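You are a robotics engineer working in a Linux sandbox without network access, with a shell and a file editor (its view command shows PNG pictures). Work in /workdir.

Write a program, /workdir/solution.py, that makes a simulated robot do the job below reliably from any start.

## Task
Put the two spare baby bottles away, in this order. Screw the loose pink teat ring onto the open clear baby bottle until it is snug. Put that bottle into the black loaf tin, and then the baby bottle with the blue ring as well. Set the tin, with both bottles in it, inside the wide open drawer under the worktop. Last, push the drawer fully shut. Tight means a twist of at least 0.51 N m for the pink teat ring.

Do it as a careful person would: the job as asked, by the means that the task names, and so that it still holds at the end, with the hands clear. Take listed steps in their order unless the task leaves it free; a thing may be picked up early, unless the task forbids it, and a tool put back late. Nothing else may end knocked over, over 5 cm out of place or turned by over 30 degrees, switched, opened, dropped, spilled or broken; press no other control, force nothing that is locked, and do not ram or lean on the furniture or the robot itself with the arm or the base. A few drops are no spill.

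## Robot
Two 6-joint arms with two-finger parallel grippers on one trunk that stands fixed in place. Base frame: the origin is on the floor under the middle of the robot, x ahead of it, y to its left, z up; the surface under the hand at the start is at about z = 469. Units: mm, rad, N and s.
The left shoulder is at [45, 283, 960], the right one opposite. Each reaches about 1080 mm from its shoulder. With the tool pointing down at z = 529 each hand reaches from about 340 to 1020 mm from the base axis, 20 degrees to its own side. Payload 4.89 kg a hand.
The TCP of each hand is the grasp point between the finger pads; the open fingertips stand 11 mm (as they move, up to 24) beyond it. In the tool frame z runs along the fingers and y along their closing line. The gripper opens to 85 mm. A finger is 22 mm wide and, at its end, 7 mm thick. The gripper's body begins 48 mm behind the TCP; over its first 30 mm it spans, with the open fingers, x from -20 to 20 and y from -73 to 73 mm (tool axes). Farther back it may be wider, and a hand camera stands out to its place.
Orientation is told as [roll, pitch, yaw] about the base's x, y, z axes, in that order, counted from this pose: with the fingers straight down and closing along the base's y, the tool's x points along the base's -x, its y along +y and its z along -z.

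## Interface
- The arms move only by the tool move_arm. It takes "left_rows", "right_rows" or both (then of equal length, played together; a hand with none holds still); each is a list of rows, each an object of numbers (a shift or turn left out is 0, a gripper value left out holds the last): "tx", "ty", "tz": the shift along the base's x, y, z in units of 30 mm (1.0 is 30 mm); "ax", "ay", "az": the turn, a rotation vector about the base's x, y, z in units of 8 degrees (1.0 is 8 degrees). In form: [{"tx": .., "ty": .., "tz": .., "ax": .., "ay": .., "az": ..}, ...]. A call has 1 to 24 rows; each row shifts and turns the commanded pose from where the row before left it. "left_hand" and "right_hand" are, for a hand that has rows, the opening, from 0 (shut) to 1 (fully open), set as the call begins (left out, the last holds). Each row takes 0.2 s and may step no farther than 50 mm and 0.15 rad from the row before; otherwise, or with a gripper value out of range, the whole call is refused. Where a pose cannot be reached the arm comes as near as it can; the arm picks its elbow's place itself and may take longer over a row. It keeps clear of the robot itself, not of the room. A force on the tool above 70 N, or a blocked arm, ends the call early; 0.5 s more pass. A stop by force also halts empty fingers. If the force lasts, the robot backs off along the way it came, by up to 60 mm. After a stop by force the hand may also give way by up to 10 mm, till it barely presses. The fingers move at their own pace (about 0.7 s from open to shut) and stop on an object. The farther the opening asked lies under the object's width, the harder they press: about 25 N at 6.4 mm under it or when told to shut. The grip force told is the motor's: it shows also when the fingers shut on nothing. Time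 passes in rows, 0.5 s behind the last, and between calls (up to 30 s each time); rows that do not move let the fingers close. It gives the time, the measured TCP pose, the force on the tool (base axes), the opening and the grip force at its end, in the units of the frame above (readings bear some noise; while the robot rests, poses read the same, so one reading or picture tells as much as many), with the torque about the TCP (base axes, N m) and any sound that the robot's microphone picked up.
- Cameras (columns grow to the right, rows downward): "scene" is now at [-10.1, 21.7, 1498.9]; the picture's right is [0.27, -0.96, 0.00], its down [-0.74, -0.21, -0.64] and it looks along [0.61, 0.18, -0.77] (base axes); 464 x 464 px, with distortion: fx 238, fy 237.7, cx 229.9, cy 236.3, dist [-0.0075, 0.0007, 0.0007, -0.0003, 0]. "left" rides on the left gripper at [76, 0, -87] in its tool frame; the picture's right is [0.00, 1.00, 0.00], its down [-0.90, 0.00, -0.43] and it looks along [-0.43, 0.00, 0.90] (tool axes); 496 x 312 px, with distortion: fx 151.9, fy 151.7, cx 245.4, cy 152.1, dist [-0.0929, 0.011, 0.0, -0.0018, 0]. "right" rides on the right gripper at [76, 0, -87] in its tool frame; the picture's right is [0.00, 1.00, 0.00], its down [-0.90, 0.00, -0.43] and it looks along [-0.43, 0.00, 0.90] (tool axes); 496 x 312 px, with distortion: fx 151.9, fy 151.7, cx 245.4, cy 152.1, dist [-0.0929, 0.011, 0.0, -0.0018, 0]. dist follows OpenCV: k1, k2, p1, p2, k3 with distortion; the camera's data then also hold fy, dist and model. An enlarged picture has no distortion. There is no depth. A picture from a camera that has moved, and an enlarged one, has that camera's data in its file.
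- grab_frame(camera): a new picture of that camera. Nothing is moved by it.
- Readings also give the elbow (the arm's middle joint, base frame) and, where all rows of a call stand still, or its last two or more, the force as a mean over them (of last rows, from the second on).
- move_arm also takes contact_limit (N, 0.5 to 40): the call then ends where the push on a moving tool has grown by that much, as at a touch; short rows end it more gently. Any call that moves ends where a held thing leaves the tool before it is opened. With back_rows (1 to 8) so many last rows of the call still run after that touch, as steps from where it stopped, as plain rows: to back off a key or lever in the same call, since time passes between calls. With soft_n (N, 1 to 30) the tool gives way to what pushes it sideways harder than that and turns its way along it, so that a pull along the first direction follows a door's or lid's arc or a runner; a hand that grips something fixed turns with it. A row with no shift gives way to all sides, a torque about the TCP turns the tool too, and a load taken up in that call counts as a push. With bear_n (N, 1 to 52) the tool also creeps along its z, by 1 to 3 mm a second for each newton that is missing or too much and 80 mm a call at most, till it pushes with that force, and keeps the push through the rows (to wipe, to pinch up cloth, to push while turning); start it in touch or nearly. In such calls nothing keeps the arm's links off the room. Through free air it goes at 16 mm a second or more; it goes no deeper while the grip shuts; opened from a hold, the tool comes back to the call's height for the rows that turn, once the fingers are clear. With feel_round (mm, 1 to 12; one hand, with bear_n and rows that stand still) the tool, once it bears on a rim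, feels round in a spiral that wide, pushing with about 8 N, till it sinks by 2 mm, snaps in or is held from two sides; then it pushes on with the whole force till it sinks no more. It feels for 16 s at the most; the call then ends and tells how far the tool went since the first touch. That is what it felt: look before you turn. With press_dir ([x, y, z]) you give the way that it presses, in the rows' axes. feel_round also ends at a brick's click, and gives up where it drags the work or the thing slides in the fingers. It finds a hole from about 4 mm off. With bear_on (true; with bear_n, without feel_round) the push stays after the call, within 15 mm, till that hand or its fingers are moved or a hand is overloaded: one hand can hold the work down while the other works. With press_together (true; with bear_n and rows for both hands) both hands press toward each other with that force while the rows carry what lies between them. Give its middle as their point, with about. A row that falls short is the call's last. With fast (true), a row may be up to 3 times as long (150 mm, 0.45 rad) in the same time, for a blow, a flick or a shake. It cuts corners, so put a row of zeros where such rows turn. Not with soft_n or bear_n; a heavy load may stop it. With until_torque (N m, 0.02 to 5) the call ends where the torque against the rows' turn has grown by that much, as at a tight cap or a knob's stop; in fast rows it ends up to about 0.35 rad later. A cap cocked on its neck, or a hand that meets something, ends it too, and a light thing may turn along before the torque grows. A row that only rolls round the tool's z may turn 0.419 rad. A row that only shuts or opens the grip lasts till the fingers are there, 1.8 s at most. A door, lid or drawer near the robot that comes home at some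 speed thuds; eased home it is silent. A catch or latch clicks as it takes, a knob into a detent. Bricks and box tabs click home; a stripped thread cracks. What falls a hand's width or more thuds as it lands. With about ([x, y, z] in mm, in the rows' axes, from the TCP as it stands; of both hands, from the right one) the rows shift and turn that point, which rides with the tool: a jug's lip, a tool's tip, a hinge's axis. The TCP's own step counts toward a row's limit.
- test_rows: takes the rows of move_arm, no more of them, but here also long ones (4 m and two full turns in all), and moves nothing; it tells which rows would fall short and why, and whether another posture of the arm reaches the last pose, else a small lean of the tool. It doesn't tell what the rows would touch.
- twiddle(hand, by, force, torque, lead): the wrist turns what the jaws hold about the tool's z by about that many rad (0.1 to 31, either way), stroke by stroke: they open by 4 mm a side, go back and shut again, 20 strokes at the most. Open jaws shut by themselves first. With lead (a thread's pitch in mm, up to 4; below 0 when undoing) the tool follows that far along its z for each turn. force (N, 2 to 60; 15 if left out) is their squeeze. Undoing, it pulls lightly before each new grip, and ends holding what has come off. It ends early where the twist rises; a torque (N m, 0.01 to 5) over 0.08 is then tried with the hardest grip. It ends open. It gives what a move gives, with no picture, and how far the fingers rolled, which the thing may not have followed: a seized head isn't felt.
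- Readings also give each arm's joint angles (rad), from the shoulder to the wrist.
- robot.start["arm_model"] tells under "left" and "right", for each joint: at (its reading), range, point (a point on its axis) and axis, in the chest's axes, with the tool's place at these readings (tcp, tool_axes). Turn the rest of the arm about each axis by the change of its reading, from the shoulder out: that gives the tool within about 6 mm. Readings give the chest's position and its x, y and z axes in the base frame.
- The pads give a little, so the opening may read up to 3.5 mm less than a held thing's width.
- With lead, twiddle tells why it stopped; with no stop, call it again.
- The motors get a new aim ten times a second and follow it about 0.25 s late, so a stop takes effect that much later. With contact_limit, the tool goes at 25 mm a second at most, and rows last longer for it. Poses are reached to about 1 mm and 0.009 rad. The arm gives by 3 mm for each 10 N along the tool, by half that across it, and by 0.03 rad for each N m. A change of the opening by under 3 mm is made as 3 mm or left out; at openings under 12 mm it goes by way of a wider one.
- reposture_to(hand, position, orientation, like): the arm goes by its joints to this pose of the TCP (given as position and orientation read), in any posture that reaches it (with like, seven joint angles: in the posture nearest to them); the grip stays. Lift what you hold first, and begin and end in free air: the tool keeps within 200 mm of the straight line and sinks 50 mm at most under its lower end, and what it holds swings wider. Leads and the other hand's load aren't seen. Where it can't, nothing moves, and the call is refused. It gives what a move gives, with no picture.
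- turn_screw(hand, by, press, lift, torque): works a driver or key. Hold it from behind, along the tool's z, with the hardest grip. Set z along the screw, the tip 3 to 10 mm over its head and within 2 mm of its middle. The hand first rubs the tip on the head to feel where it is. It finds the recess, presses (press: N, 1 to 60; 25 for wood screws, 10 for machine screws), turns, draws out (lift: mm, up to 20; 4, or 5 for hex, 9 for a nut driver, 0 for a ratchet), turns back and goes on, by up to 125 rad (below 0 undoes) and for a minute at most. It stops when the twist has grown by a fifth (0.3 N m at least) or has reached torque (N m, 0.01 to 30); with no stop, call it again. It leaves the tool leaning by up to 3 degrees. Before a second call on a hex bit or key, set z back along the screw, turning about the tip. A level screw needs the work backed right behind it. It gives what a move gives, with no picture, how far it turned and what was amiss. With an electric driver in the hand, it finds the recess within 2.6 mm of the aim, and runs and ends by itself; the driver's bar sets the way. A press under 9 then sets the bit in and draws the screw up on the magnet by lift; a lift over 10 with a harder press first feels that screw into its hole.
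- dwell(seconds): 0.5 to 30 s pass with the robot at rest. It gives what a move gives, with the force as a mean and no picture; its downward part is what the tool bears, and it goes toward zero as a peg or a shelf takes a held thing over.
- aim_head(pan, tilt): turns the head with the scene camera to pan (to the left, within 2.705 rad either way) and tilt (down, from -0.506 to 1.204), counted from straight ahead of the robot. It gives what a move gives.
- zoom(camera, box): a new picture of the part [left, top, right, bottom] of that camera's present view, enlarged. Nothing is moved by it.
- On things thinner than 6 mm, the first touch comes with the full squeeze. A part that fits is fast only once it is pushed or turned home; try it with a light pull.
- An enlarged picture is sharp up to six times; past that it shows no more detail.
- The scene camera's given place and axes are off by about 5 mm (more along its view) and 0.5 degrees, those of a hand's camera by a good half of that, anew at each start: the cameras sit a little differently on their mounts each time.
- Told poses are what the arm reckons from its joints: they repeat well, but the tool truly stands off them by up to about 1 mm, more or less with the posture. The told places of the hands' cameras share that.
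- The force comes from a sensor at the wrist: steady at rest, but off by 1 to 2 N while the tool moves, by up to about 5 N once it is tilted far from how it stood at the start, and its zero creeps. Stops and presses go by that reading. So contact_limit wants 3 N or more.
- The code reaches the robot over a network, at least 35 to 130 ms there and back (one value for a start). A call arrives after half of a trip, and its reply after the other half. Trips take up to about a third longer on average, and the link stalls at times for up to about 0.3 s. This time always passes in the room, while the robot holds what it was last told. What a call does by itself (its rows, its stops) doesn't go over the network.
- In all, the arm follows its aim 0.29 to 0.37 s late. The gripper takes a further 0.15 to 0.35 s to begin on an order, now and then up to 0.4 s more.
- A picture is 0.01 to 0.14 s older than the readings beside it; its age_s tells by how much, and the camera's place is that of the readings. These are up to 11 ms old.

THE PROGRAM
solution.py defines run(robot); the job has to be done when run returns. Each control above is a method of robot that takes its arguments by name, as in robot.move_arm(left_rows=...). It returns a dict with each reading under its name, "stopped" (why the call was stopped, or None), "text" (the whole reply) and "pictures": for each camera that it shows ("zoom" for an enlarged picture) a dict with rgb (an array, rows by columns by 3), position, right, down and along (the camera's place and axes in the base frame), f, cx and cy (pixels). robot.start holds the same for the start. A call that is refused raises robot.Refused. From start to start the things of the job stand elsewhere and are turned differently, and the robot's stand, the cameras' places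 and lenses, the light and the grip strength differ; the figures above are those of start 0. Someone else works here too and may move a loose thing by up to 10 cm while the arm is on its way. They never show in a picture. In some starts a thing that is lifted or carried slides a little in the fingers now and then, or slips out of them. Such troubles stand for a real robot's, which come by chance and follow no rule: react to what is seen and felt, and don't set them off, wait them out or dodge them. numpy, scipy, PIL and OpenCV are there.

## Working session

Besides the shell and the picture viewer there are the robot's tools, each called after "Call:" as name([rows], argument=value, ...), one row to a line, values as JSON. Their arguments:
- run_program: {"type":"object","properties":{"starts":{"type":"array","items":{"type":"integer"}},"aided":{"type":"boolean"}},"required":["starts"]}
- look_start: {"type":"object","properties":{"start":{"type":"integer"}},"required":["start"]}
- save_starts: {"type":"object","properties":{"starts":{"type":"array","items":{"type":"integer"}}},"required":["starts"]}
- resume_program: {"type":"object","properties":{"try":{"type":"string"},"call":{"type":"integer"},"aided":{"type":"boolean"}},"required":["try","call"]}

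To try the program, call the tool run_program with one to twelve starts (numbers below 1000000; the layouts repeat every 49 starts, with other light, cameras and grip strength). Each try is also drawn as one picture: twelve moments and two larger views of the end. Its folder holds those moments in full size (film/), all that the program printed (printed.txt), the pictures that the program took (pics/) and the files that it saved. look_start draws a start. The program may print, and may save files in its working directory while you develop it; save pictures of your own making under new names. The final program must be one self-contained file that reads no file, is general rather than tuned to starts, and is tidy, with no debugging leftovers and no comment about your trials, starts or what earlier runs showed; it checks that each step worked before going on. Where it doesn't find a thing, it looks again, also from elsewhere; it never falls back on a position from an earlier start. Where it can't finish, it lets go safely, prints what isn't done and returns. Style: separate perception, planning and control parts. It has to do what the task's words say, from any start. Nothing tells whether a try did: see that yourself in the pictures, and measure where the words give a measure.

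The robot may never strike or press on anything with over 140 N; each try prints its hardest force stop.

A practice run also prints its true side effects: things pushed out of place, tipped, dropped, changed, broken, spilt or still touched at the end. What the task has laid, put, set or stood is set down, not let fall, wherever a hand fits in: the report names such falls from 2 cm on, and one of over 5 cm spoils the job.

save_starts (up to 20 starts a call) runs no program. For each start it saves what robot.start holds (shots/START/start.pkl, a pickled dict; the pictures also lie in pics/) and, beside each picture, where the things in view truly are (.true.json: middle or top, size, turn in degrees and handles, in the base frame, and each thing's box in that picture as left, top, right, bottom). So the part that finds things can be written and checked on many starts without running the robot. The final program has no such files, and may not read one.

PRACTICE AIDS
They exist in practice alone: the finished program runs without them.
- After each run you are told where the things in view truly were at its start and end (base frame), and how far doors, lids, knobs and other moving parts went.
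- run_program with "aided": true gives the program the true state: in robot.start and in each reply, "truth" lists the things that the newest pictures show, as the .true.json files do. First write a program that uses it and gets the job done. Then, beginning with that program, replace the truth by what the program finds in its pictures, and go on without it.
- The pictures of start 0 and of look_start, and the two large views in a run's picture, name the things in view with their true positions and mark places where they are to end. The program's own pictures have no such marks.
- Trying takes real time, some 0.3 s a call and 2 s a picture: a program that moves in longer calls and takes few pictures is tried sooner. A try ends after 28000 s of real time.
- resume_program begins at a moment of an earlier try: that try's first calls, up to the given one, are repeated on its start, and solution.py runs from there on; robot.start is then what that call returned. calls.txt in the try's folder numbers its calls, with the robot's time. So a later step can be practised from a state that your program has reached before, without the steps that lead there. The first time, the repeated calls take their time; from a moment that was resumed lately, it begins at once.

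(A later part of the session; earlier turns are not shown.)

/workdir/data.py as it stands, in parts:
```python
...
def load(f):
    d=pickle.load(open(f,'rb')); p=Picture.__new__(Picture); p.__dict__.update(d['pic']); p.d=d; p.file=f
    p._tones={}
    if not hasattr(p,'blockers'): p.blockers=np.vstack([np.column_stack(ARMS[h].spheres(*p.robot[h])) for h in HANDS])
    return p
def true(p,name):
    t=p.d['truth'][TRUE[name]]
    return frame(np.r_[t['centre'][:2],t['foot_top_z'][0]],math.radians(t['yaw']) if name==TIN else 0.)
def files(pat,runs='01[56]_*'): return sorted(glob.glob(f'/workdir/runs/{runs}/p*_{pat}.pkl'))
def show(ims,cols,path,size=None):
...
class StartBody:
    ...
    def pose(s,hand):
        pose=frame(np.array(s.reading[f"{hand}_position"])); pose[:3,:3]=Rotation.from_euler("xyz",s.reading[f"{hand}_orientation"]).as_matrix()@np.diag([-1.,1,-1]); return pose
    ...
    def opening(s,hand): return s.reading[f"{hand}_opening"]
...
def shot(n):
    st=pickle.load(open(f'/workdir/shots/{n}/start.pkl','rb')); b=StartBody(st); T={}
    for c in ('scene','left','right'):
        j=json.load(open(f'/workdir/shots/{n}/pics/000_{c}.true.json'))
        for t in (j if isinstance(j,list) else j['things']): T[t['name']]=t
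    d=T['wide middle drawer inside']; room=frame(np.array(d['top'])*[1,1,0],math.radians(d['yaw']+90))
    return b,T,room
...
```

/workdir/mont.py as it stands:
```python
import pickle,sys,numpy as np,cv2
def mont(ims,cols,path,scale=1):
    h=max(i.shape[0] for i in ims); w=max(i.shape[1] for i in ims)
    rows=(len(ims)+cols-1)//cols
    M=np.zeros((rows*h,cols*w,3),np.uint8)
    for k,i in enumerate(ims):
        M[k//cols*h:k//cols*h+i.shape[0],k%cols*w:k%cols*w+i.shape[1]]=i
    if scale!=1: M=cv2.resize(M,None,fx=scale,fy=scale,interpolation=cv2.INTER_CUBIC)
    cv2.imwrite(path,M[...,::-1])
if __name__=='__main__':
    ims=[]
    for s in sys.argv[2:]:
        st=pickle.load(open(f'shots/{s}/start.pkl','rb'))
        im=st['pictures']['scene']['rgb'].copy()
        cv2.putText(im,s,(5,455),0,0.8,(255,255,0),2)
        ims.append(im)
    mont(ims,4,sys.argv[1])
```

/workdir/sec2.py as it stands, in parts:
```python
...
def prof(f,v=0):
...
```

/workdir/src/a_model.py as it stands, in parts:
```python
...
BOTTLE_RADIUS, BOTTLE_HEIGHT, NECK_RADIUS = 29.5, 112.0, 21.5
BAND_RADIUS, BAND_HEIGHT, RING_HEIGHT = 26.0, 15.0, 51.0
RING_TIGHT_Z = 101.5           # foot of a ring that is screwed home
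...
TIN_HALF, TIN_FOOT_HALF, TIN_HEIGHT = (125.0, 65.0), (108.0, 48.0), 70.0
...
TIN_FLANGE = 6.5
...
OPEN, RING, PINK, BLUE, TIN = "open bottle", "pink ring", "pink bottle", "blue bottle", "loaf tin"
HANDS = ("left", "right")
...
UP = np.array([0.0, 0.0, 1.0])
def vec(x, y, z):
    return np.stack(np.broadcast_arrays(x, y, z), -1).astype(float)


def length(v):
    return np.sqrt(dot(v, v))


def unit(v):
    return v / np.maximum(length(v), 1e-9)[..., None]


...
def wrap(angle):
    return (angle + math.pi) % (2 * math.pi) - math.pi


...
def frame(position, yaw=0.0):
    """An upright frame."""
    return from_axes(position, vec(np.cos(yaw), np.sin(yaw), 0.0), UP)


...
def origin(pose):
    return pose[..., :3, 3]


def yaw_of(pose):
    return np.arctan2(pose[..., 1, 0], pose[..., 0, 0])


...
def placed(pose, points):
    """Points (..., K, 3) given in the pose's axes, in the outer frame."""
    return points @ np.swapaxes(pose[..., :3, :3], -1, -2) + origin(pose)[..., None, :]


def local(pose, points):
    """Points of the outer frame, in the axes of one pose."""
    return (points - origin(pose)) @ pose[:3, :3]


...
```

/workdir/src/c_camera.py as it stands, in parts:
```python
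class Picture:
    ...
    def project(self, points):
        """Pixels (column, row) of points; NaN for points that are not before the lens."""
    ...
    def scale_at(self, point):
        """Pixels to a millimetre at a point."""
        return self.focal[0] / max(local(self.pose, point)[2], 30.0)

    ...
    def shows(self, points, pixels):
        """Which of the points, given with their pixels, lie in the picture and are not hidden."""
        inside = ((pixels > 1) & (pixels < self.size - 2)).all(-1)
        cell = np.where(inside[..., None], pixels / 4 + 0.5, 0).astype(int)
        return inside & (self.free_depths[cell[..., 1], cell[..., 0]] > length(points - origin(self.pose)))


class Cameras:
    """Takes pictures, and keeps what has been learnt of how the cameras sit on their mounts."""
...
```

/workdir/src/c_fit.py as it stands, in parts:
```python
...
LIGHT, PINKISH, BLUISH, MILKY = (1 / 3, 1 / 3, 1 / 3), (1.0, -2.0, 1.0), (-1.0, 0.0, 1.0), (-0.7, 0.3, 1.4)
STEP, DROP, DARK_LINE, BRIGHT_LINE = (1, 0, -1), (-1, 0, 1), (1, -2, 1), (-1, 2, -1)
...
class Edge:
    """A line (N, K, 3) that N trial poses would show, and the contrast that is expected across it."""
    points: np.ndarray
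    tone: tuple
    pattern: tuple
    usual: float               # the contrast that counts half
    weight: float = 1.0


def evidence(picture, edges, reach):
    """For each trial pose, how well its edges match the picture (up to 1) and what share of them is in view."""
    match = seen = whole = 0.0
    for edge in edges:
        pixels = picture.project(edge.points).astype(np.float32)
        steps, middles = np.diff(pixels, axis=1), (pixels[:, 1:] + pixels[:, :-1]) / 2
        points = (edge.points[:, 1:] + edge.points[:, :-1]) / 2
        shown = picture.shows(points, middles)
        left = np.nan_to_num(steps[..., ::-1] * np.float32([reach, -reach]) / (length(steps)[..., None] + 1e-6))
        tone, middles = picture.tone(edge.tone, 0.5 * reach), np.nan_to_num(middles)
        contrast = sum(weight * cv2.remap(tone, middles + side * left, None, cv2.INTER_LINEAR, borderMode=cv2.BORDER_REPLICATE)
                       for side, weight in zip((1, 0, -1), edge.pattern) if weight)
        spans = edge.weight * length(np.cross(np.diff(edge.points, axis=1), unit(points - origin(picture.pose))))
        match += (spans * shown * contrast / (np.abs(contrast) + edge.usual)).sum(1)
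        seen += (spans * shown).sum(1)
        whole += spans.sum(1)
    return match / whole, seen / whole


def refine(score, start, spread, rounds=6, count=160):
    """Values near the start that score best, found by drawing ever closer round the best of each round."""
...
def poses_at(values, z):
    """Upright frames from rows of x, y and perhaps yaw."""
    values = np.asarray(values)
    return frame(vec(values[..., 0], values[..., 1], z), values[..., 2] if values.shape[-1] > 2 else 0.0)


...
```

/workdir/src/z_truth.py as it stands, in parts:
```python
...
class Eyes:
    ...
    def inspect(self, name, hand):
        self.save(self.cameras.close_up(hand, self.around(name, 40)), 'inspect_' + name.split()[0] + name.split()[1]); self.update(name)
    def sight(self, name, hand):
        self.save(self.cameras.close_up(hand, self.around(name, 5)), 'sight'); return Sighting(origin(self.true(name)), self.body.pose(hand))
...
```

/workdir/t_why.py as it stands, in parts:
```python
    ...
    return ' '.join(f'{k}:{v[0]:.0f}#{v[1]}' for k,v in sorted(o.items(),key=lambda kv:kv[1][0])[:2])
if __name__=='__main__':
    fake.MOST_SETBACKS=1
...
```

```bash
cd /workdir; cat >> src/c_fit.py <<'E'
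# ---- the things

BOTTLE_PROFILE = np.array([(27.0, 0), (BOTTLE_RADIUS, 5), (BOTTLE_RADIUS, 86), (NECK_RADIUS + 1.5, 101), (NECK_RADIUS, BOTTLE_HEIGHT)])
BAND_PROFILE = np.array([(BAND_RADIUS, 0), (BAND_RADIUS, BAND_HEIGHT - 2), (BAND_RADIUS - 2, BAND_HEIGHT)])
TEAT_RADIUS = 17.0


def round_points(feet, eye, radius, height, angle):
    """Points (N, K, 3) on upright round things; the angle counts from the side that faces the eye."""
    angle = angle + np.arctan2(*(eye - feet).T[1::-1])[:, None]
    return feet[:, None] + vec(radius * np.cos(angle), radius * np.sin(angle), height)


def circle(feet, eye, radius, height, spacing, half_angle=math.pi):
    return round_points(feet, eye, radius, height, np.linspace(-half_angle, half_angle, 3 + int(2 * half_angle * radius / spacing)))


def round_outline(feet, eye, profile, spacing):
    """The outline of a turned shape as the eye sees it, with the inside on its left."""
    (radius, height), sight = profile.T, eye - feet
    slope = np.diff(radius) / np.diff(height)
    grazing = np.arccos(np.clip((radius[:-1] + slope * (sight[:, 2:] - height[:-1])) / length(sight[:, :2])[:, None], -1, 1))
    angle = np.repeat(np.c_[np.zeros(len(feet)), grazing, np.full(len(feet), math.pi)], 2, axis=1)[:, 1:-1]
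    radius, height = np.repeat(radius, 2), np.repeat(height, 2)
    spans = np.hypot(np.diff(height), radius[1:] * np.diff(angle).mean(0))
    marks = np.interp(np.linspace(0, spans.sum(), 2 + int(spans.sum() / spacing)), np.r_[0, np.cumsum(spans)], np.arange(len(radius)))
    blend = np.maximum(1 - np.abs(np.r_[marks, marks[-2::-1]] - np.arange(len(radius))[:, None]), 0)
    side = np.r_[np.ones(len(marks)), -np.ones(len(marks) - 1)]
    return round_points(feet, eye, radius @ blend, height @ blend, side * (angle @ blend))


def tin_outline(poses, eye, spacing, inset=None):
    """The tin's outline as the eye sees it, or the line so far in from its rim; the inside is on the left."""
    corners = []
    eyes = np.einsum("nji,nj->ni", poses[:, :3, :3], eye - origin(poses))
    for quarter in range(4):
        out, on = frame(np.zeros(3), quarter * math.pi / 2)[:3, :2].T
        (rim, rim_half), (foot, foot_half) = (np.roll(half, quarter) - (inset or 0) for half in (TIN_HALF, TIN_FOOT_HALF))
        facing = (eyes @ out - foot > eyes[:, 2] * (rim - foot) / TIN_HEIGHT)[:, None] & (inset is None)
        for share in np.linspace(-1, 1, 2 + int(2 * rim_half / spacing)):
            corners.append(np.where(facing, foot * out + share * (foot_half - 8) * on, rim * out + share * (rim_half - 10) * on + TIN_HEIGHT * UP))
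    return placed(poses, np.stack(corners + corners[:1], 1))


def edges_of(name, poses, eye, spacing):
    """The edges that a thing shows to the eye at each of the poses."""
    feet = origin(poses)
    if name == TIN:
        return [Edge(tin_outline(poses, eye, 2.5 * spacing), LIGHT, DROP, 0.25),
                Edge(tin_outline(poses, eye, 2.5 * spacing, TIN_FLANGE), LIGHT, DROP, 0.25, 0.4)]
    if name == OPEN:
        return [Edge(round_outline(feet, eye, BOTTLE_PROFILE, spacing), MILKY, STEP, 0.06)]
    feet, tone = feet + (name != RING) * RING_TIGHT_Z * UP, BLUISH if name == BLUE else PINKISH
    return [Edge(round_outline(feet, eye, BAND_PROFILE, spacing), tone, STEP, 0.2),
            Edge(circle(feet, eye, TEAT_RADIUS, BAND_HEIGHT, spacing, 1.7), tone, DROP, 0.2)]


E
cat > t_fit.py <<'E'
from data import *
import sys
NAME={'openbottle':OPEN,'pinkring':RING,'pinkbottle':PINK,'bluebottle':BLUE,'loaftin':TIN}
def fit(p,name,pose,rng=12):
    z=pose[2,3]; eye=origin(p.pose); k=p.scale_at(origin(pose)+50*UP)
    def score(reach,sp): return lambda v: evidence(p,edges_of(name,poses_at(v,z),eye,sp),reach)[0]
    v=np.r_[origin(pose)[:2],[yaw_of(pose)]*(name==TIN)]; n=len(v)
    v=refine(score(max(2,4*k),10),v,[6,6,.03][:n],4); r=max(1.5,1.0*k); v=refine(score(r,4),v,[2,2,.01][:n],4)
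    m,s=evidence(p,edges_of(name,poses_at(v[None],z),eye,4),r)
    return poses_at(v,z),m[0],s[0],k
if __name__=='__main__':
  for key in sys.argv[1:]:
    name=NAME[key]; R=[]; t=time.time()
    for f in files('inspect_'+key):
        p=load(f); T=true(p,name); q,m,s,k=fit(p,name,T); e=origin(q)-origin(T)
        tool=p.told[:3,:3]; side=unit(tool[:,0]*[1,1,0])
        R.append([e@side,e@np.cross(UP,side),math.degrees(wrap(yaw_of(q)-yaw_of(T))),m,s,m/max(s,.01),k])
        if length(e)>8 or R[-1][5]<0.3: print(f[14:],np.round(R[-1],2))
    R=np.array(R); print(name,len(R),round((time.time()-t)/len(R),2),'s\n mean',R.mean(0).round(2),'\n sd',R.std(0).round(2),'\n min',R.min(0).round(2),'\n max',R.max(0).round(2))
E
export OMP_NUM_THREADS=1; python3 t_fit.py openbottle pinkring pinkbottle > o1 & python3 t_fit.py bluebottle loaftin > o2; wait; cat o1 o2
```

```text
015_start0/p011_inspect_openbottle.pkl [ -1.26 -15.76   0.     0.31   1.     0.31   1.48]
015_start0/p013_inspect_openbottle.pkl [ 0.73 -9.09  0.    0.49  1.    0.49  1.79]
015_start0/p014_inspect_openbottle.pkl [  2.82 -15.86   0.     0.35   1.     0.35   1.48]
015_start7/p009_inspect_openbottle.pkl [-0.87 -9.68  0.    0.43  1.    0.43  1.45]
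016_start50/p012_inspect_openbottle.pkl [ -2.21 -12.83   0.     0.31   1.     0.31   1.49]
016_start50/p014_inspect_openbottle.pkl [-1.76 -9.35  0.    0.35  1.    0.35  1.8 ]
016_start50/p015_inspect_openbottle.pkl [ -0.31 -10.07   0.     0.44   1.     0.44   1.47]
016_start54/p009_inspect_openbottle.pkl [ 16.09 -18.02   0.     0.32   0.85   0.37   1.99]
016_start54/p018_inspect_openbottle.pkl [  1.16 -18.67   0.     0.48   1.     0.48   1.47]
016_start54/p026_inspect_openbottle.pkl [  1.03 -18.49   0.     0.37   1.     0.37   1.46]
016_start54/p031_inspect_openbottle.pkl [ -0.29 -10.76   0.     0.36   1.     0.36   1.86]
016_start54/p032_inspect_openbottle.pkl [  2.31 -22.65   0.     0.37   1.     0.37   1.5 ]
016_start54/p035_inspect_openbottle.pkl [  1.25 -25.54   0.     0.35   1.     0.35   1.5 ]
016_start54/p038_inspect_openbottle.pkl [  1.29 -18.46   0.     0.49   1.     0.49   1.47]
016_start70/p009_inspect_openbottle.pkl [  9.16 -25.97   0.     0.32   0.82   0.39   2.61]
016_start70/p012_inspect_openbottle.pkl [  6.02 -15.91   0.     0.46   1.     0.46   1.49]
016_start70/p018_inspect_openbottle.pkl [  5.4  -17.97   0.     0.39   1.     0.39   1.47]
016_start71/p009_inspect_openbottle.pkl [10.35 -5.61  0.    0.3   0.67  0.45  2.46]
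016_start71/p015_inspect_openbottle.pkl [  4.3  -13.95   0.     0.34   1.     0.34   1.52]
016_start72/p009_inspect_openbottle.pkl [  4.61 -20.54   0.     0.41   1.     0.41   1.48]
016_start72/p012_inspect_openbottle.pkl [  3.83 -18.85   0.     0.3    1.     0.3    1.49]
016_start72/p014_inspect_openbottle.pkl [-1.8  -9.29  0.    0.3   1.    0.3   1.8 ]
016_start81/p015_inspect_openbottle.pkl [  0.46 -13.29   0.     0.49   1.     0.49   1.49]
016_start84/p009_inspect_openbottle.pkl [ -0.43 -17.87   0.     0.47   1.     0.47   1.51]
016_start84/p012_inspect_openbottle.pkl [  2.44 -32.92   0.     0.47   1.     0.47   1.5 ]
016_start89/p009_inspect_openbottle.pkl [-0.69 -8.96  0.    0.36  1.    0.36  1.5 ]
016_start89/p012_inspect_openbottle.pkl [  1.97 -30.45   0.     0.3    1.     0.3    1.5 ]
016_start89/p014_inspect_openbottle.pkl [  0.56 -11.81   0.     0.44   1.     0.44   1.8 ]
016_start89/p015_inspect_openbottle.pkl [ -1.68 -14.06   0.     0.43   1.     0.43   1.48]
016_start94/p009_inspect_openbottle.pkl [ -0.91 -25.98   0.     0.46   1.     0.46   1.49]
open bottle 84 0.05 s
 mean [ 0.67 -7.09  0.    0.46  0.99  0.47  1.65] 
 sd [3.09 8.62 0.   0.1  0.04 0.1  0.21] 
 min [ -4.28 -32.92   0.     0.3    0.67   0.3    1.37] 
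 max [16.09  5.64  0.    0.74  1.    0.74  2.61]
pink ring 31 0.04 s
 mean [-0.04  1.15  0.    0.62  1.    0.62  2.93] 
 sd [1.65 1.98 0.   0.03 0.   0.03 0.3 ] 
 min [-3.58 -2.5   0.    0.57  1.    0.57  2.6 ] 
 max [2.15 4.86 0.   0.66 1.   0.66 3.79]
016_start94/p025_inspect_pinkbottle.pkl [-0.61  8.12  0.    0.39  1.    0.39  1.19]
pink bottle 58 0.06 s
 mean [-0.15  1.86  0.    0.48  1.    0.48  1.36] 
 sd [1.7  2.72 0.   0.05 0.   0.05 0.22] 
 min [-3.27 -2.8   0.    0.39  1.    0.39  1.16] 
 max [3.22 8.12 0.   0.59 1.   0.59 2.  ]
016_start71/p041_inspect_bluebottle.pkl [ 1.38 10.12  0.    0.5   1.    0.5   1.2 ]
016_start71/p045_inspect_bluebottle.pkl [0.69 9.79 0.   0.49 1.   0.49 1.2 ]
blue bottle 42 0.05 s
 mean [-0.37  1.48  0.    0.52  1.    0.52  1.28] 
 sd [1.84 3.24 0.   0.06 0.   0.06 0.1 ] 
 min [-3.59 -5.33  0.    0.37  1.    0.37  1.15] 
 max [ 2.74 10.12  0.    0.64  1.    0.64  1.57]
015_start7/p031_inspect_loaftin.pkl [ -0.36 -13.16   0.38   0.3    1.     0.3    0.92]
015_start7/p035_inspect_loaftin.pkl [ 9.93 -2.38  0.1   0.29  0.87  0.33  0.74]
016_start50/p034_inspect_loaftin.pkl [-1.86 -7.68 -0.12  0.29  0.98  0.29  1.08]
016_start54/p050_inspect_loaftin.pkl [-2.18  8.04  0.71  0.26  0.61  0.43  1.21]
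016_start54/p061_inspect_loaftin.pkl [-9.5   3.82 -0.63  0.31  0.87  0.36  0.76]
016_start54/p062_inspect_loaftin.pkl [-8.42 -3.5   0.02  0.35  0.87  0.4   0.74]
016_start54/p064_inspect_loaftin.pkl [-9.13 -5.32  0.86  0.38  0.86  0.44  0.72]
016_start66/p047_inspect_loaftin.pkl [-7.39 -4.16  0.73  0.33  0.85  0.39  0.74]
016_start67/p037_inspect_loaftin.pkl [-5.98 -3.56  3.63  0.16  0.67  0.23  1.07]
016_start70/p028_inspect_loaftin.pkl [1.184e+01 1.130e+00 1.000e-02 3.600e-01 9.300e-01 3.900e-01 1.040e+00]
016_start70/p031_inspect_loaftin.pkl [12.19  2.35  0.32  0.41  0.92  0.44  1.02]
016_start71/p043_inspect_loaftin.pkl [2.98 9.39 0.18 0.21 0.65 0.32 1.04]
016_start81/p027_inspect_loaftin.pkl [-2.8  -2.2   0.56  0.13  0.64  0.21  1.16]
016_start84/p025_inspect_loaftin.pkl [10.34  1.53 -0.42  0.32  0.93  0.34  1.14]
016_start89/p044_inspect_loaftin.pkl [-7.13  3.99  0.6   0.22  0.88  0.25  1.23]
loaf tin 88 0.09 s
 mean [-0.43 -0.35  0.06  0.34  0.87  0.39  0.91] 
 sd [4.88 3.25 0.69 0.07 0.12 0.06 0.21] 
 min [ -9.5  -13.16  -1.34   0.13   0.5    0.21   0.7 ] 
 max [12.19  9.39  3.63  0.52  1.    0.52  1.53]
```

```bash
cd /workdir; cat >> data.py <<'E'
def draw(p,im,edges,col,k=1):
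    for e in edges:
        q=p.project(e.points[0]); q=q[np.isfinite(q).all(1)]
        for a in q: cv2.circle(im,tuple(int(x) for x in np.rint(((a+.5)*k-.5)*16)),14,col,-1,cv2.LINE_AA,4)
    return im
E
cat > t_v1.py <<'E'
from t_fit import *
ims=[]
for f in ('015_start0/p014_inspect_openbottle','016_start54/p035_inspect_openbottle','016_start84/p012_inspect_openbottle','016_start54/p018_inspect_openbottle','016_start70/p028_inspect_loaftin','016_start67/p037_inspect_loaftin','016_start54/p061_inspect_loaftin','015_start7/p031_inspect_loaftin'):
    p=load('runs/'+f+'.pkl'); name=NAME[f.split('_')[-1]]; T=true(p,name); q=fit(p,name,T)[0]; im=p.rgb.copy()
    draw(p,im,edges_of(name,T[None],origin(p.pose),6),(0,255,0)); draw(p,im,edges_of(name,q[None],origin(p.pose),6),(255,0,0)); ims.append(im[:,60:436])
show(ims,4,'a.png')
E
python3 t_v1.py
```

```text
(no output)
```

View /workdir/view/a.png

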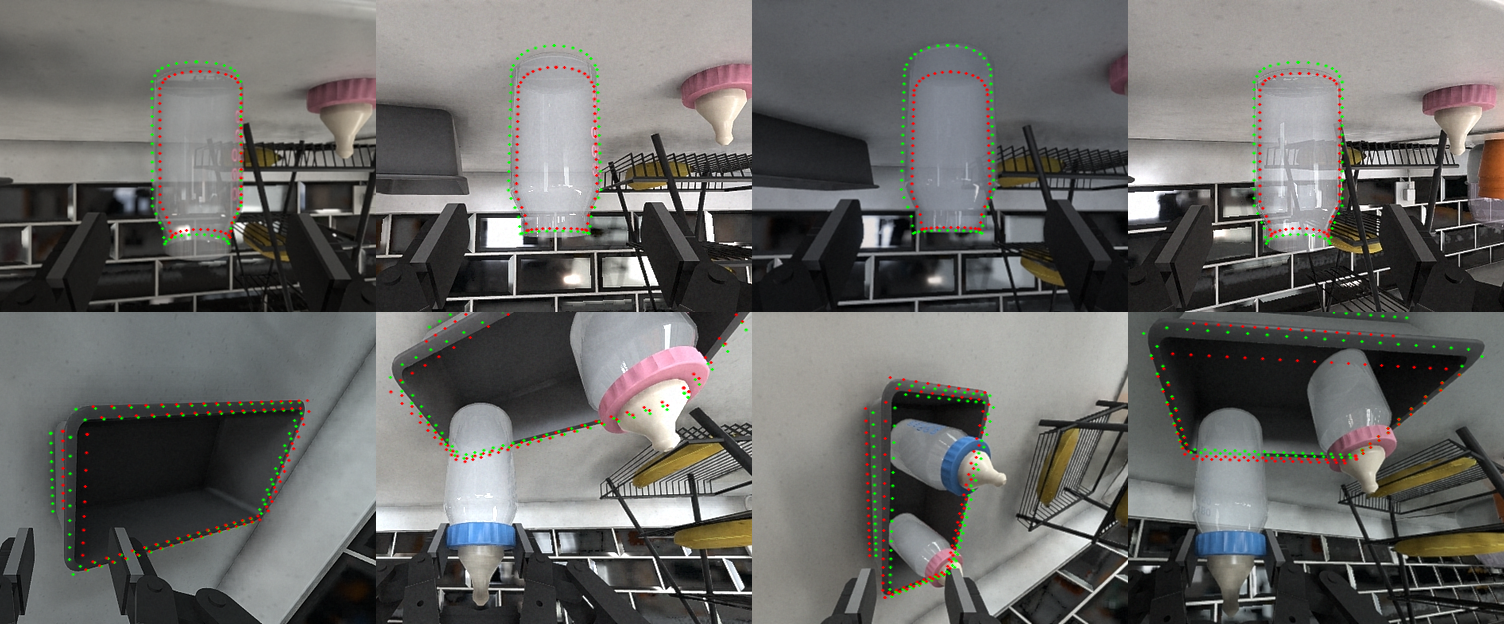

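```bash
cd /workdir; cat > t_v1.py <<'E'
from t_fit import *
# cross profiles of the clear bottle: across the sides (by radius), across the foot and the top (by height)
def samp(p,pts,tone):
    q=p.project(pts).astype(np.float32); return cv2.remap(p.tone(tone,0.5),np.nan_to_num(q),None,cv2.INTER_LINEAR,borderMode=cv2.BORDER_REPLICATE)
rs=np.arange(22,35,.5); out={t:[] for t in (LIGHT,BLUISH)}; foot={t:[] for t in out}; zs=np.arange(-8,16,1.)
for f in files('inspect_openbottle'):
    p=load(f); T=true(p,OPEN); q=fit(p,OPEN,T)[0]; eye=origin(p.pose); e=origin(q)-origin(T); tow=unit((eye-origin(T))*[1,1,0])
    if length(e)>25: continue
    ft=origin(T)+(e-(e@tow)*tow); d=length((eye-ft)[:2])
    for t in out:
        for sg in (1,-1):
            pts=np.array([round_points(ft[None],eye,r,np.linspace(15,60,12),np.full(12,sg*math.acos(r/d)))[0] for r in rs])
            s=np.median(samp(p,pts,t),1); out[t].append(s-s[-3:].mean())
        pts=np.array([round_points(ft[None],eye,27.,z,np.linspace(-.4,.4,8))[0] for z in zs]); s=np.median(samp(p,pts,t),1); foot[t].append(s-s[:3].mean())
np.set_printoptions(linewidth=200,precision=0,suppress=True)
print(rs*10)
for t in out: print(np.median(out[t],0)*1000); print('   q10',np.percentile(out[t],10,0)*1000)
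print(zs)
for t in out: print(np.median(foot[t],0)*1000); print('   q10',np.percentile(foot[t],10,0)*1000)
# tin: median profile across rim (near/far sides) and foot
os_=np.arange(-14,12,1.); prof={}
for f in files('inspect_loaftin'):
    p=load(f); T=true(p,TIN); eye=local(T,origin(p.pose))
    if T[2,3]<800: continue
    for quarter in range(4):
        out_,on=frame(np.zeros(3),quarter*math.pi/2)[:3,:2].T; (rim,rh),(ft,fh)=(np.roll(h,quarter) for h in (TIN_HALF,TIN_FOOT_HALF))
        facing=eye@out_-ft>eye[2]*(rim-ft)/70+25
        away=eye@out_-ft<eye[2]*(rim-ft)/70-25
        for key,r0,h,z in (('rim',rim,rh,70),('foot',ft,fh,0)):
            if not (facing or (away and key=='rim')): continue
            pts=placed(T,np.array([(r0+o)*out_+np.linspace(-.7,.7,15)[:,None]*h*on+z*UP for o in os_]))
            if not p.shows(pts,p.project(pts)).mean()>.8: continue
            s=np.median(samp(p,pts,LIGHT),1); prof.setdefault((key,'facing' if facing else 'away'),[]).append(s-s[-2:].mean())
print(os_)
for k,v in prof.items(): print(k,len(v)); print(np.median(v,0)*100)
E
python3 t_v1.py
```

```text
[220. 225. 230. 235. 240. 245. 250. 255. 260. 265. 270. 275. 280. 285. 290. 295. 300. 305. 310. 315. 320. 325. 330. 335. 340. 345.]
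[155. 153. 146. 138. 129. 121. 115. 108. 104.  95.  87.  76.  70.  55.  25.   5.   2.  -0.   1.   0.   0.   1.   0.  -0.  -0.   0.]
   q10 [ 41.  34.  30.  23.  19.  16.  11.   6.  -1.   1.  -6. -10. -42. -43. -57. -54. -59. -51. -35. -25. -20. -13.  -9.  -7.  -3.  -5.]
[44. 44. 44. 44. 44. 43. 40. 38. 36. 33. 32. 28. 23. 20. 15. 11.  7.  4.  2.  1.  0.  0.  0.  0. -0. -0.]
   q10 [ 19.  19.  18.  17.  15.  14.  14.   7.   4.   2. -16. -30. -38. -51. -28. -27. -25. -24.  -9.  -6.  -4.  -4.  -3.  -2.  -1.  -2.]
[-8. -7. -6. -5. -4. -3. -2. -1.  0.  1.  2.  3.  4.  5.  6.  7.  8.  9. 10. 11. 12. 13. 14. 15.]
[  1.   0.  -1.  -4.  -9. -13. -21. -25. -11.  -9. -15.  -3.   1.  13.  16.  33.  36.  27.  32.  19.  21.  43.  47.  47.]
   q10 [  -3.   -3.  -10.  -22.  -37.  -62.  -60.  -60.  -74.  -78.  -81.  -78.  -93.  -93. -101.  -87.  -82.  -80.  -75.  -67.  -59.  -56.  -58.  -65.]
[-0. -0.  0. -0.  0.  1.  1.  4. 12. 18. 23. 22. 24. 29. 33. 36. 38. 37. 38. 39. 39. 39. 39. 40.]
   q10 [-3. -2. -2. -4. -3. -4. -2. -3. -3. -2. -0.  4.  5.  9. 11. 12. 14. 15. 14. 16. 18. 15. 15. 15.]
[-14. -13. -12. -11. -10.  -9.  -8.  -7.  -6.  -5.  -4.  -3.  -2.  -1.   0.   1.   2.   3.   4.   5.   6.   7.   8.   9.  10.  11.]
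('rim', 'away') 163
[-59. -60. -61. -62. -62. -65. -65. -65. -65. -66. -61. -52. -40. -25. -14.  -6.  -3.  -2.  -2.  -1.  -1.  -1.  -1.  -0.  -0.   0.]
('rim', 'facing') 13
[-51. -48. -51. -41. -28. -21. -20. -18. -16. -13. -10.  -4.   1.   4.   5.   4.  -2.  -3.  -3.  -2.  -2.  -1.  -0.  -0.  -0.   0.]
('foot', 'facing') 13
[-18. -17. -16. -16. -16. -16. -16. -18. -17. -20. -24. -30. -27. -24. -20. -17. -15. -12. -10.  -9.  -7.  -6.  -4.  -3.  -1.   1.]
```

```bash
cd /workdir; python3 - <<'E'
s=open('/workdir/src/c_fit.py').read()
s=s.replace("np.c_[np.zeros(len(feet)), grazing, np.full(len(feet), math.pi)]","np.c_[np.zeros(len(feet)), grazing, math.pi * (sight[:, 2] > height[-1])]")
s=s.replace("    weight: float = 1.0\n","    weight: float = 1.0\n    either_way: bool = False\n")
s=s.replace("        spans = edge.weight *","        contrast = np.abs(contrast) if edge.either_way else contrast\n        spans = edge.weight *")
s=s.replace("""        return [Edge(tin_outline(poses, eye, 2.5 * spacing), LIGHT, DROP, 0.25),
                Edge(tin_outline(poses, eye, 2.5 * spacing, TIN_FLANGE), LIGHT, DROP, 0.25, 0.4)]""","""        return [Edge(tin_outline(poses, eye, 2.5 * spacing, inset), LIGHT, DROP, 0.25, weight)
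                for inset, weight in ((None, 0.5), (1.5, 1.0), (9.5, 0.6))]""")
s=s.replace("(np.roll(half, quarter) - (inset or 0) for half","(np.roll(half, quarter) - (inset or 1.5) for half")
open('/workdir/src/c_fit.py','w').write(s)
E
cat > t_open.py <<'E'
from data import *
import sys
PS=[]
for f in files('inspect_openbottle'):
    p=load(f); T=true(p,OPEN)
    if length(origin(T)-origin(p.d['things'][OPEN]))<20: PS.append((p,T))
def run(label,mk,reach,spread=6):
    R=[]
    for p,T in PS:
        z=T[2,3]; eye=origin(p.pose); k=p.scale_at(origin(T)+50*UP)
        def score(reach,sp): return lambda v: evidence(p,mk(origin(poses_at(v,z)),eye,sp),reach)[0]
        v=refine(score(max(1.5,reach*k),3),origin(T)[:2],[spread,spread],5,200)
        e=np.r_[v,z]-origin(T); tow=unit((eye-origin(T))*[1,1,0]); dip=math.degrees(math.atan2(eye[2]-z,length((eye-origin(T))[:2])))
        R.append([e@tow,e@np.cross(UP,tow),dip,score(max(1.5,reach*k),3)(v[None])[0]])
    R=np.array(R); lo=R[:,2]<42
    print(label,reach,' | '.join(f"n{m.sum()} depth {R[m,0].mean():.1f} sd {R[m,0].std():.1f} max {np.abs(R[m,0]).max():.0f} side sd {R[m,1].std():.1f} sc {R[m,3].min():.2f}/{R[m,3].mean():.2f}" for m in (lo,~lo)),flush=True)
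def prof(r): return np.array([(r-2.5,0),(r,5),(r,86),(23,101),(21.5,112)])
if __name__=='__main__':
  J=[]
  for r in (28.7,):
    for reach in (1,2):
        J+=[(f'milky r{r}',lambda f,e,s,r=r:[Edge(round_outline(f,e,prof(r),s),MILKY,STEP,.06)],reach),
        (f'blue r{r}',lambda f,e,s,r=r:[Edge(round_outline(f,e,prof(r),s),BLUISH,STEP,.03)],reach),
        (f'abs r{r}',lambda f,e,s,r=r:[Edge(round_outline(f,e,prof(r),s),LIGHT,STEP,.06,1,True)],reach),
        (f'absmilky r{r}',lambda f,e,s,r=r:[Edge(round_outline(f,e,prof(r),s),MILKY,STEP,.06,1,True)],reach),
        (f'abs+blue r{r}',lambda f,e,s,r=r:[Edge(round_outline(f,e,prof(r),s),LIGHT,STEP,.06,1,True),Edge(round_outline(f,e,prof(r),s),BLUISH,STEP,.03)],reach)]
  for j in J[int(sys.argv[1])::2]: run(*j)
E
export OMP_NUM_THREADS=1; python3 t_open.py 0 > o1 & python3 t_open.py 1 > o2; wait; cat o1 o2 | sort;  python3 t_fit.py loaftin
```

```text
abs r28.7 1 n62 depth 0.7 sd 4.3 max 10 side sd 1.6 sc 0.42/0.57 | n18 depth -0.5 sd 4.3 max 9 side sd 2.2 sc 0.40/0.54
abs r28.7 2 n62 depth -0.1 sd 5.0 max 18 side sd 1.9 sc 0.47/0.62 | n18 depth 1.0 sd 3.5 max 7 side sd 2.2 sc 0.45/0.61
abs+blue r28.7 1 n62 depth -0.4 sd 4.8 max 17 side sd 1.7 sc 0.31/0.44 | n18 depth 1.1 sd 3.6 max 8 side sd 2.3 sc 0.34/0.43
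abs+blue r28.7 2 n62 depth -1.1 sd 4.8 max 19 side sd 1.8 sc 0.42/0.51 | n18 depth 0.9 sd 3.6 max 8 side sd 2.2 sc 0.44/0.52
absmilky r28.7 1 n62 depth 0.1 sd 4.4 max 10 side sd 1.6 sc 0.46/0.60 | n18 depth 0.0 sd 3.7 max 7 side sd 2.2 sc 0.46/0.58
absmilky r28.7 2 n62 depth -1.2 sd 5.4 max 18 side sd 1.9 sc 0.53/0.66 | n18 depth 0.0 sd 3.6 max 8 side sd 2.3 sc 0.54/0.65
blue r28.7 1 n62 depth -1.2 sd 6.1 max 23 side sd 2.0 sc 0.10/0.34 | n18 depth 1.2 sd 3.6 max 7 side sd 2.1 sc 0.20/0.34
blue r28.7 2 n62 depth -2.0 sd 5.6 max 19 side sd 1.9 sc 0.23/0.44 | n18 depth 0.9 sd 4.0 max 9 side sd 2.2 sc 0.27/0.44
milky r28.7 1 n62 depth -6.1 sd 10.4 max 51 side sd 2.2 sc 0.34/0.49 | n18 depth -0.1 sd 3.9 max 7 side sd 2.2 sc 0.36/0.54
milky r28.7 2 n62 depth -8.3 sd 10.3 max 43 side sd 2.4 sc 0.45/0.58 | n18 depth -1.3 sd 4.2 max 9 side sd 2.3 sc 0.43/0.63
015_start0/p031_inspect_loaftin.pkl [-1.78 -4.06 -0.98  0.28  1.    0.28  1.06]
015_start7/p031_inspect_loaftin.pkl [-0.72 -9.28  0.04  0.31  1.    0.31  0.92]
016_start54/p050_inspect_loaftin.pkl [-8.87  3.53 -0.22  0.23  0.63  0.37  1.21]
016_start61/p043_inspect_loaftin.pkl [ 3.22 -7.49 -0.94  0.32  0.85  0.37  0.74]
016_start66/p047_inspect_loaftin.pkl [-11.96  -2.     1.21   0.28   0.86   0.33   0.74]
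016_start67/p037_inspect_loaftin.pkl [ 1.06 -2.18 -2.48  0.16  0.7   0.22  1.07]
016_start70/p028_inspect_loaftin.pkl [10.08  2.19 -0.22  0.4   0.92  0.43  1.04]
016_start70/p031_inspect_loaftin.pkl [10.6   3.55 -0.02  0.41  0.92  0.45  1.02]
016_start71/p043_inspect_loaftin.pkl [ 0.74 10.71  0.34  0.21  0.65  0.32  1.04]
016_start84/p025_inspect_loaftin.pkl [ 8.5   2.95 -0.36  0.4   0.93  0.44  1.14]
016_start84/p044_inspect_loaftin.pkl [ 1.65  3.18 -1.94  0.28  0.95  0.29  0.73]
loaf tin 88 0.12 s
 mean [-0.32  0.6  -0.    0.34  0.87  0.39  0.91] 
 sd [3.71 2.93 0.62 0.06 0.11 0.05 0.21] 
 min [-11.96  -9.28  -2.48   0.16   0.49   0.22   0.7 ] 
 max [10.6  10.71  1.83  0.49  1.    0.49  1.53]
```

```bash
cd /workdir; cat > t_v1.py <<'E'
from data import *
ims=[]
def box_lines(y0,y1,z0,z1,x=11):
    c=lambda *a: np.array(a,float); L=[]
    for s in (1,-1):
        for a,b in ((c(x,y0,z1),c(-x,y0,z1)),(c(x,y0,z1),c(x,y1,z1)),(c(x,y0,z0),c(x,y0,z1)),(c(x,y1,z0),c(x,y1,z1)),(c(-x,y0,z0),c(-x,y0,z1)),(c(x,y0,z0),c(-x,y0,z0))):
            L.append(np.linspace(a*[1,s,1],b*[1,s,1],6))
    return L
for n,h in ((0,'left'),(6,'right'),(40,'left')):
    b,T,room=shot(n); p=Cameras(b).plain[h]; k=5
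    im=cv2.resize(np.clip((p.rgb/255.)**.6*255,0,255).astype(np.uint8),None,fx=k,fy=k,interpolation=cv2.INTER_CUBIC)
    draw(p,im,[Edge(placed(b.pose(h),l)[None],0,0,0) for l in box_lines(42.6,49.6,-26.5,11)],(255,0,0),k)
    ims.append(im[168*k:235*k,135*k:355*k])
show(ims,1,'a.png')
E
python3 t_v1.py
```

```text
(no output)
```

View /workdir/view/a.png

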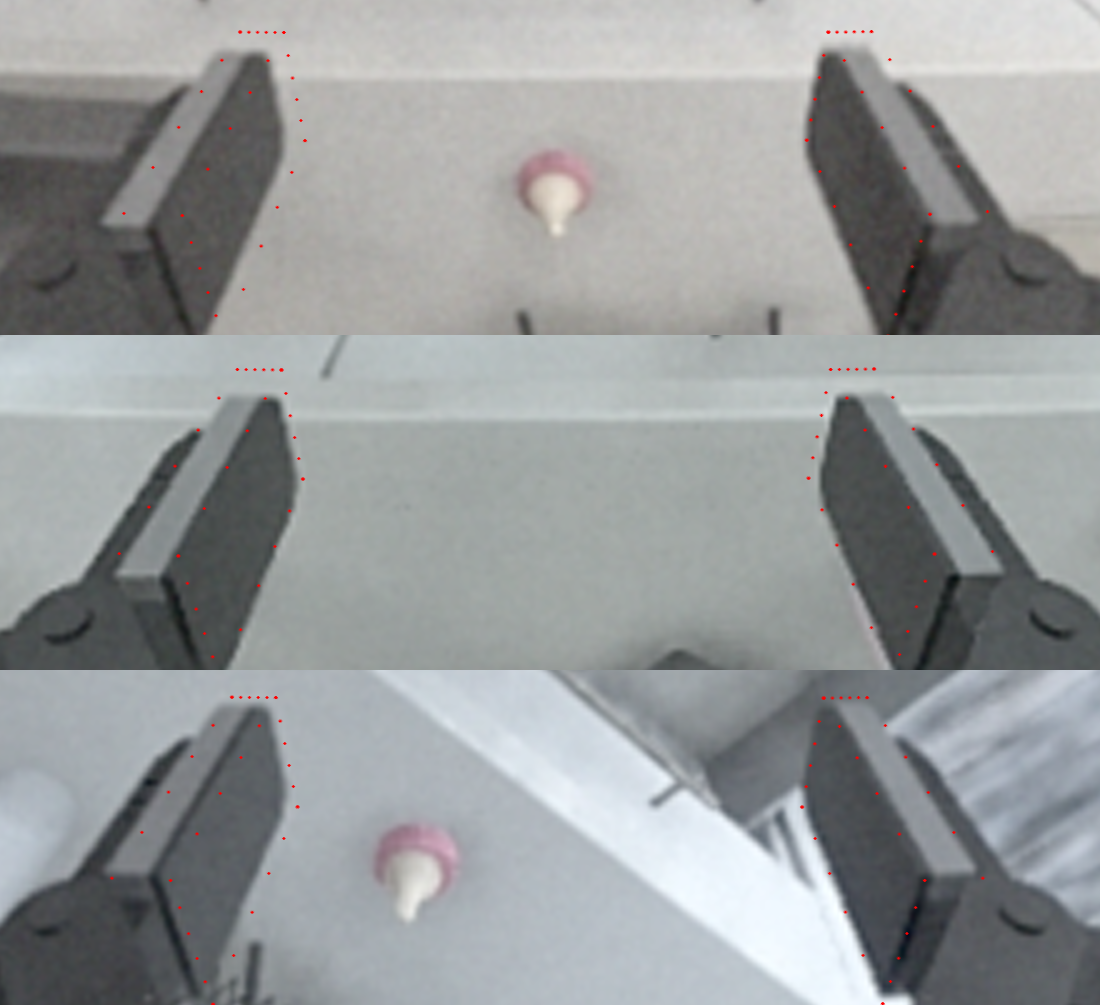

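```bash
cd /workdir; cat > t_pad.py <<'E'
from data import *
P=[(Cameras(b).plain[h],b.pose(h),b.opening(h)) for b,T,room in [shot(n) for n in range(0,52,2)] for h in HANDS]
for p,_,_ in P: p.blockers=np.zeros((0,4))
print(np.percentile([o for _,_,o in P],[0,50,100]))
def lines(d):
    x,y0,y1,z0,z1=d
    return np.array([(-x,y0,z0),(-x,y0,z1),(x,y0,z1),(x,y1,z1),(x,y1,z0),(x,y0,z0),(x,y0,z1)],float)
def score(p,tool,d,reach):
    c=lines(d); pts=np.vstack([np.linspace(a,b,2+int(length(a-b)/3))[:-1] for a,b in zip(c,c[1:])]+[c[-1:]])
    return lambda v: evidence(p,[Edge(placed(tool@frame(-v),pts*[1,s,1]),LIGHT,STEP,.2,1,True) for s in (1,-1)],reach)[0]
d=np.array([11,42.6,49.6,-29,8.])
for it in range(4):
    V=[refine(score(p,t,d,1.0),refine(score(p,t,d,2.),np.zeros(3),(3,3,3),4),(1,1,1),4) for p,t,_ in P]; V=np.array(V)
    S=[score(p,t,d,1.)(v[None])[0] for (p,t,_),v in zip(P,V)]
    print(d.round(2),'mean',V.mean(0).round(2),'sd',V.std(0).round(2),'score',np.mean(S).round(3),np.min(S).round(3),flush=True)
    V-=V.mean(0)*[0,0,1]; d[3:]-=0
    for k in range(5):
        tr=np.arange(-2,2.1,.4); sc=[np.mean([score(p,t,d+np.eye(5)[k]*o,1.)(v[None])[0] for (p,t,_),v in zip(P,V)]) for o in tr]; d[k]+=tr[np.argmax(sc)]
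E
OMP_NUM_THREADS=1 python3 t_pad.py
```

```text
[85.   85.15 85.3 ]
[ 11.   42.6  49.6 -29.    8. ] mean [-0.79  0.26 -0.69] sd [2.09 1.97 2.43] score 0.665 0.606
[ 11.   43.   48.8 -28.2   8.4] mean [-0.92  0.25  0.02] sd [2.05 1.99 2.45] score 0.7 0.649
[ 11.   43.   48.8 -28.2   8.4] mean [-0.92  0.25  0.02] sd [2.05 1.99 2.45] score 0.7 0.649
[ 11.   43.   48.8 -28.2   8.4] mean [-0.92  0.25  0.02] sd [2.05 1.99 2.45] score 0.7 0.649
```

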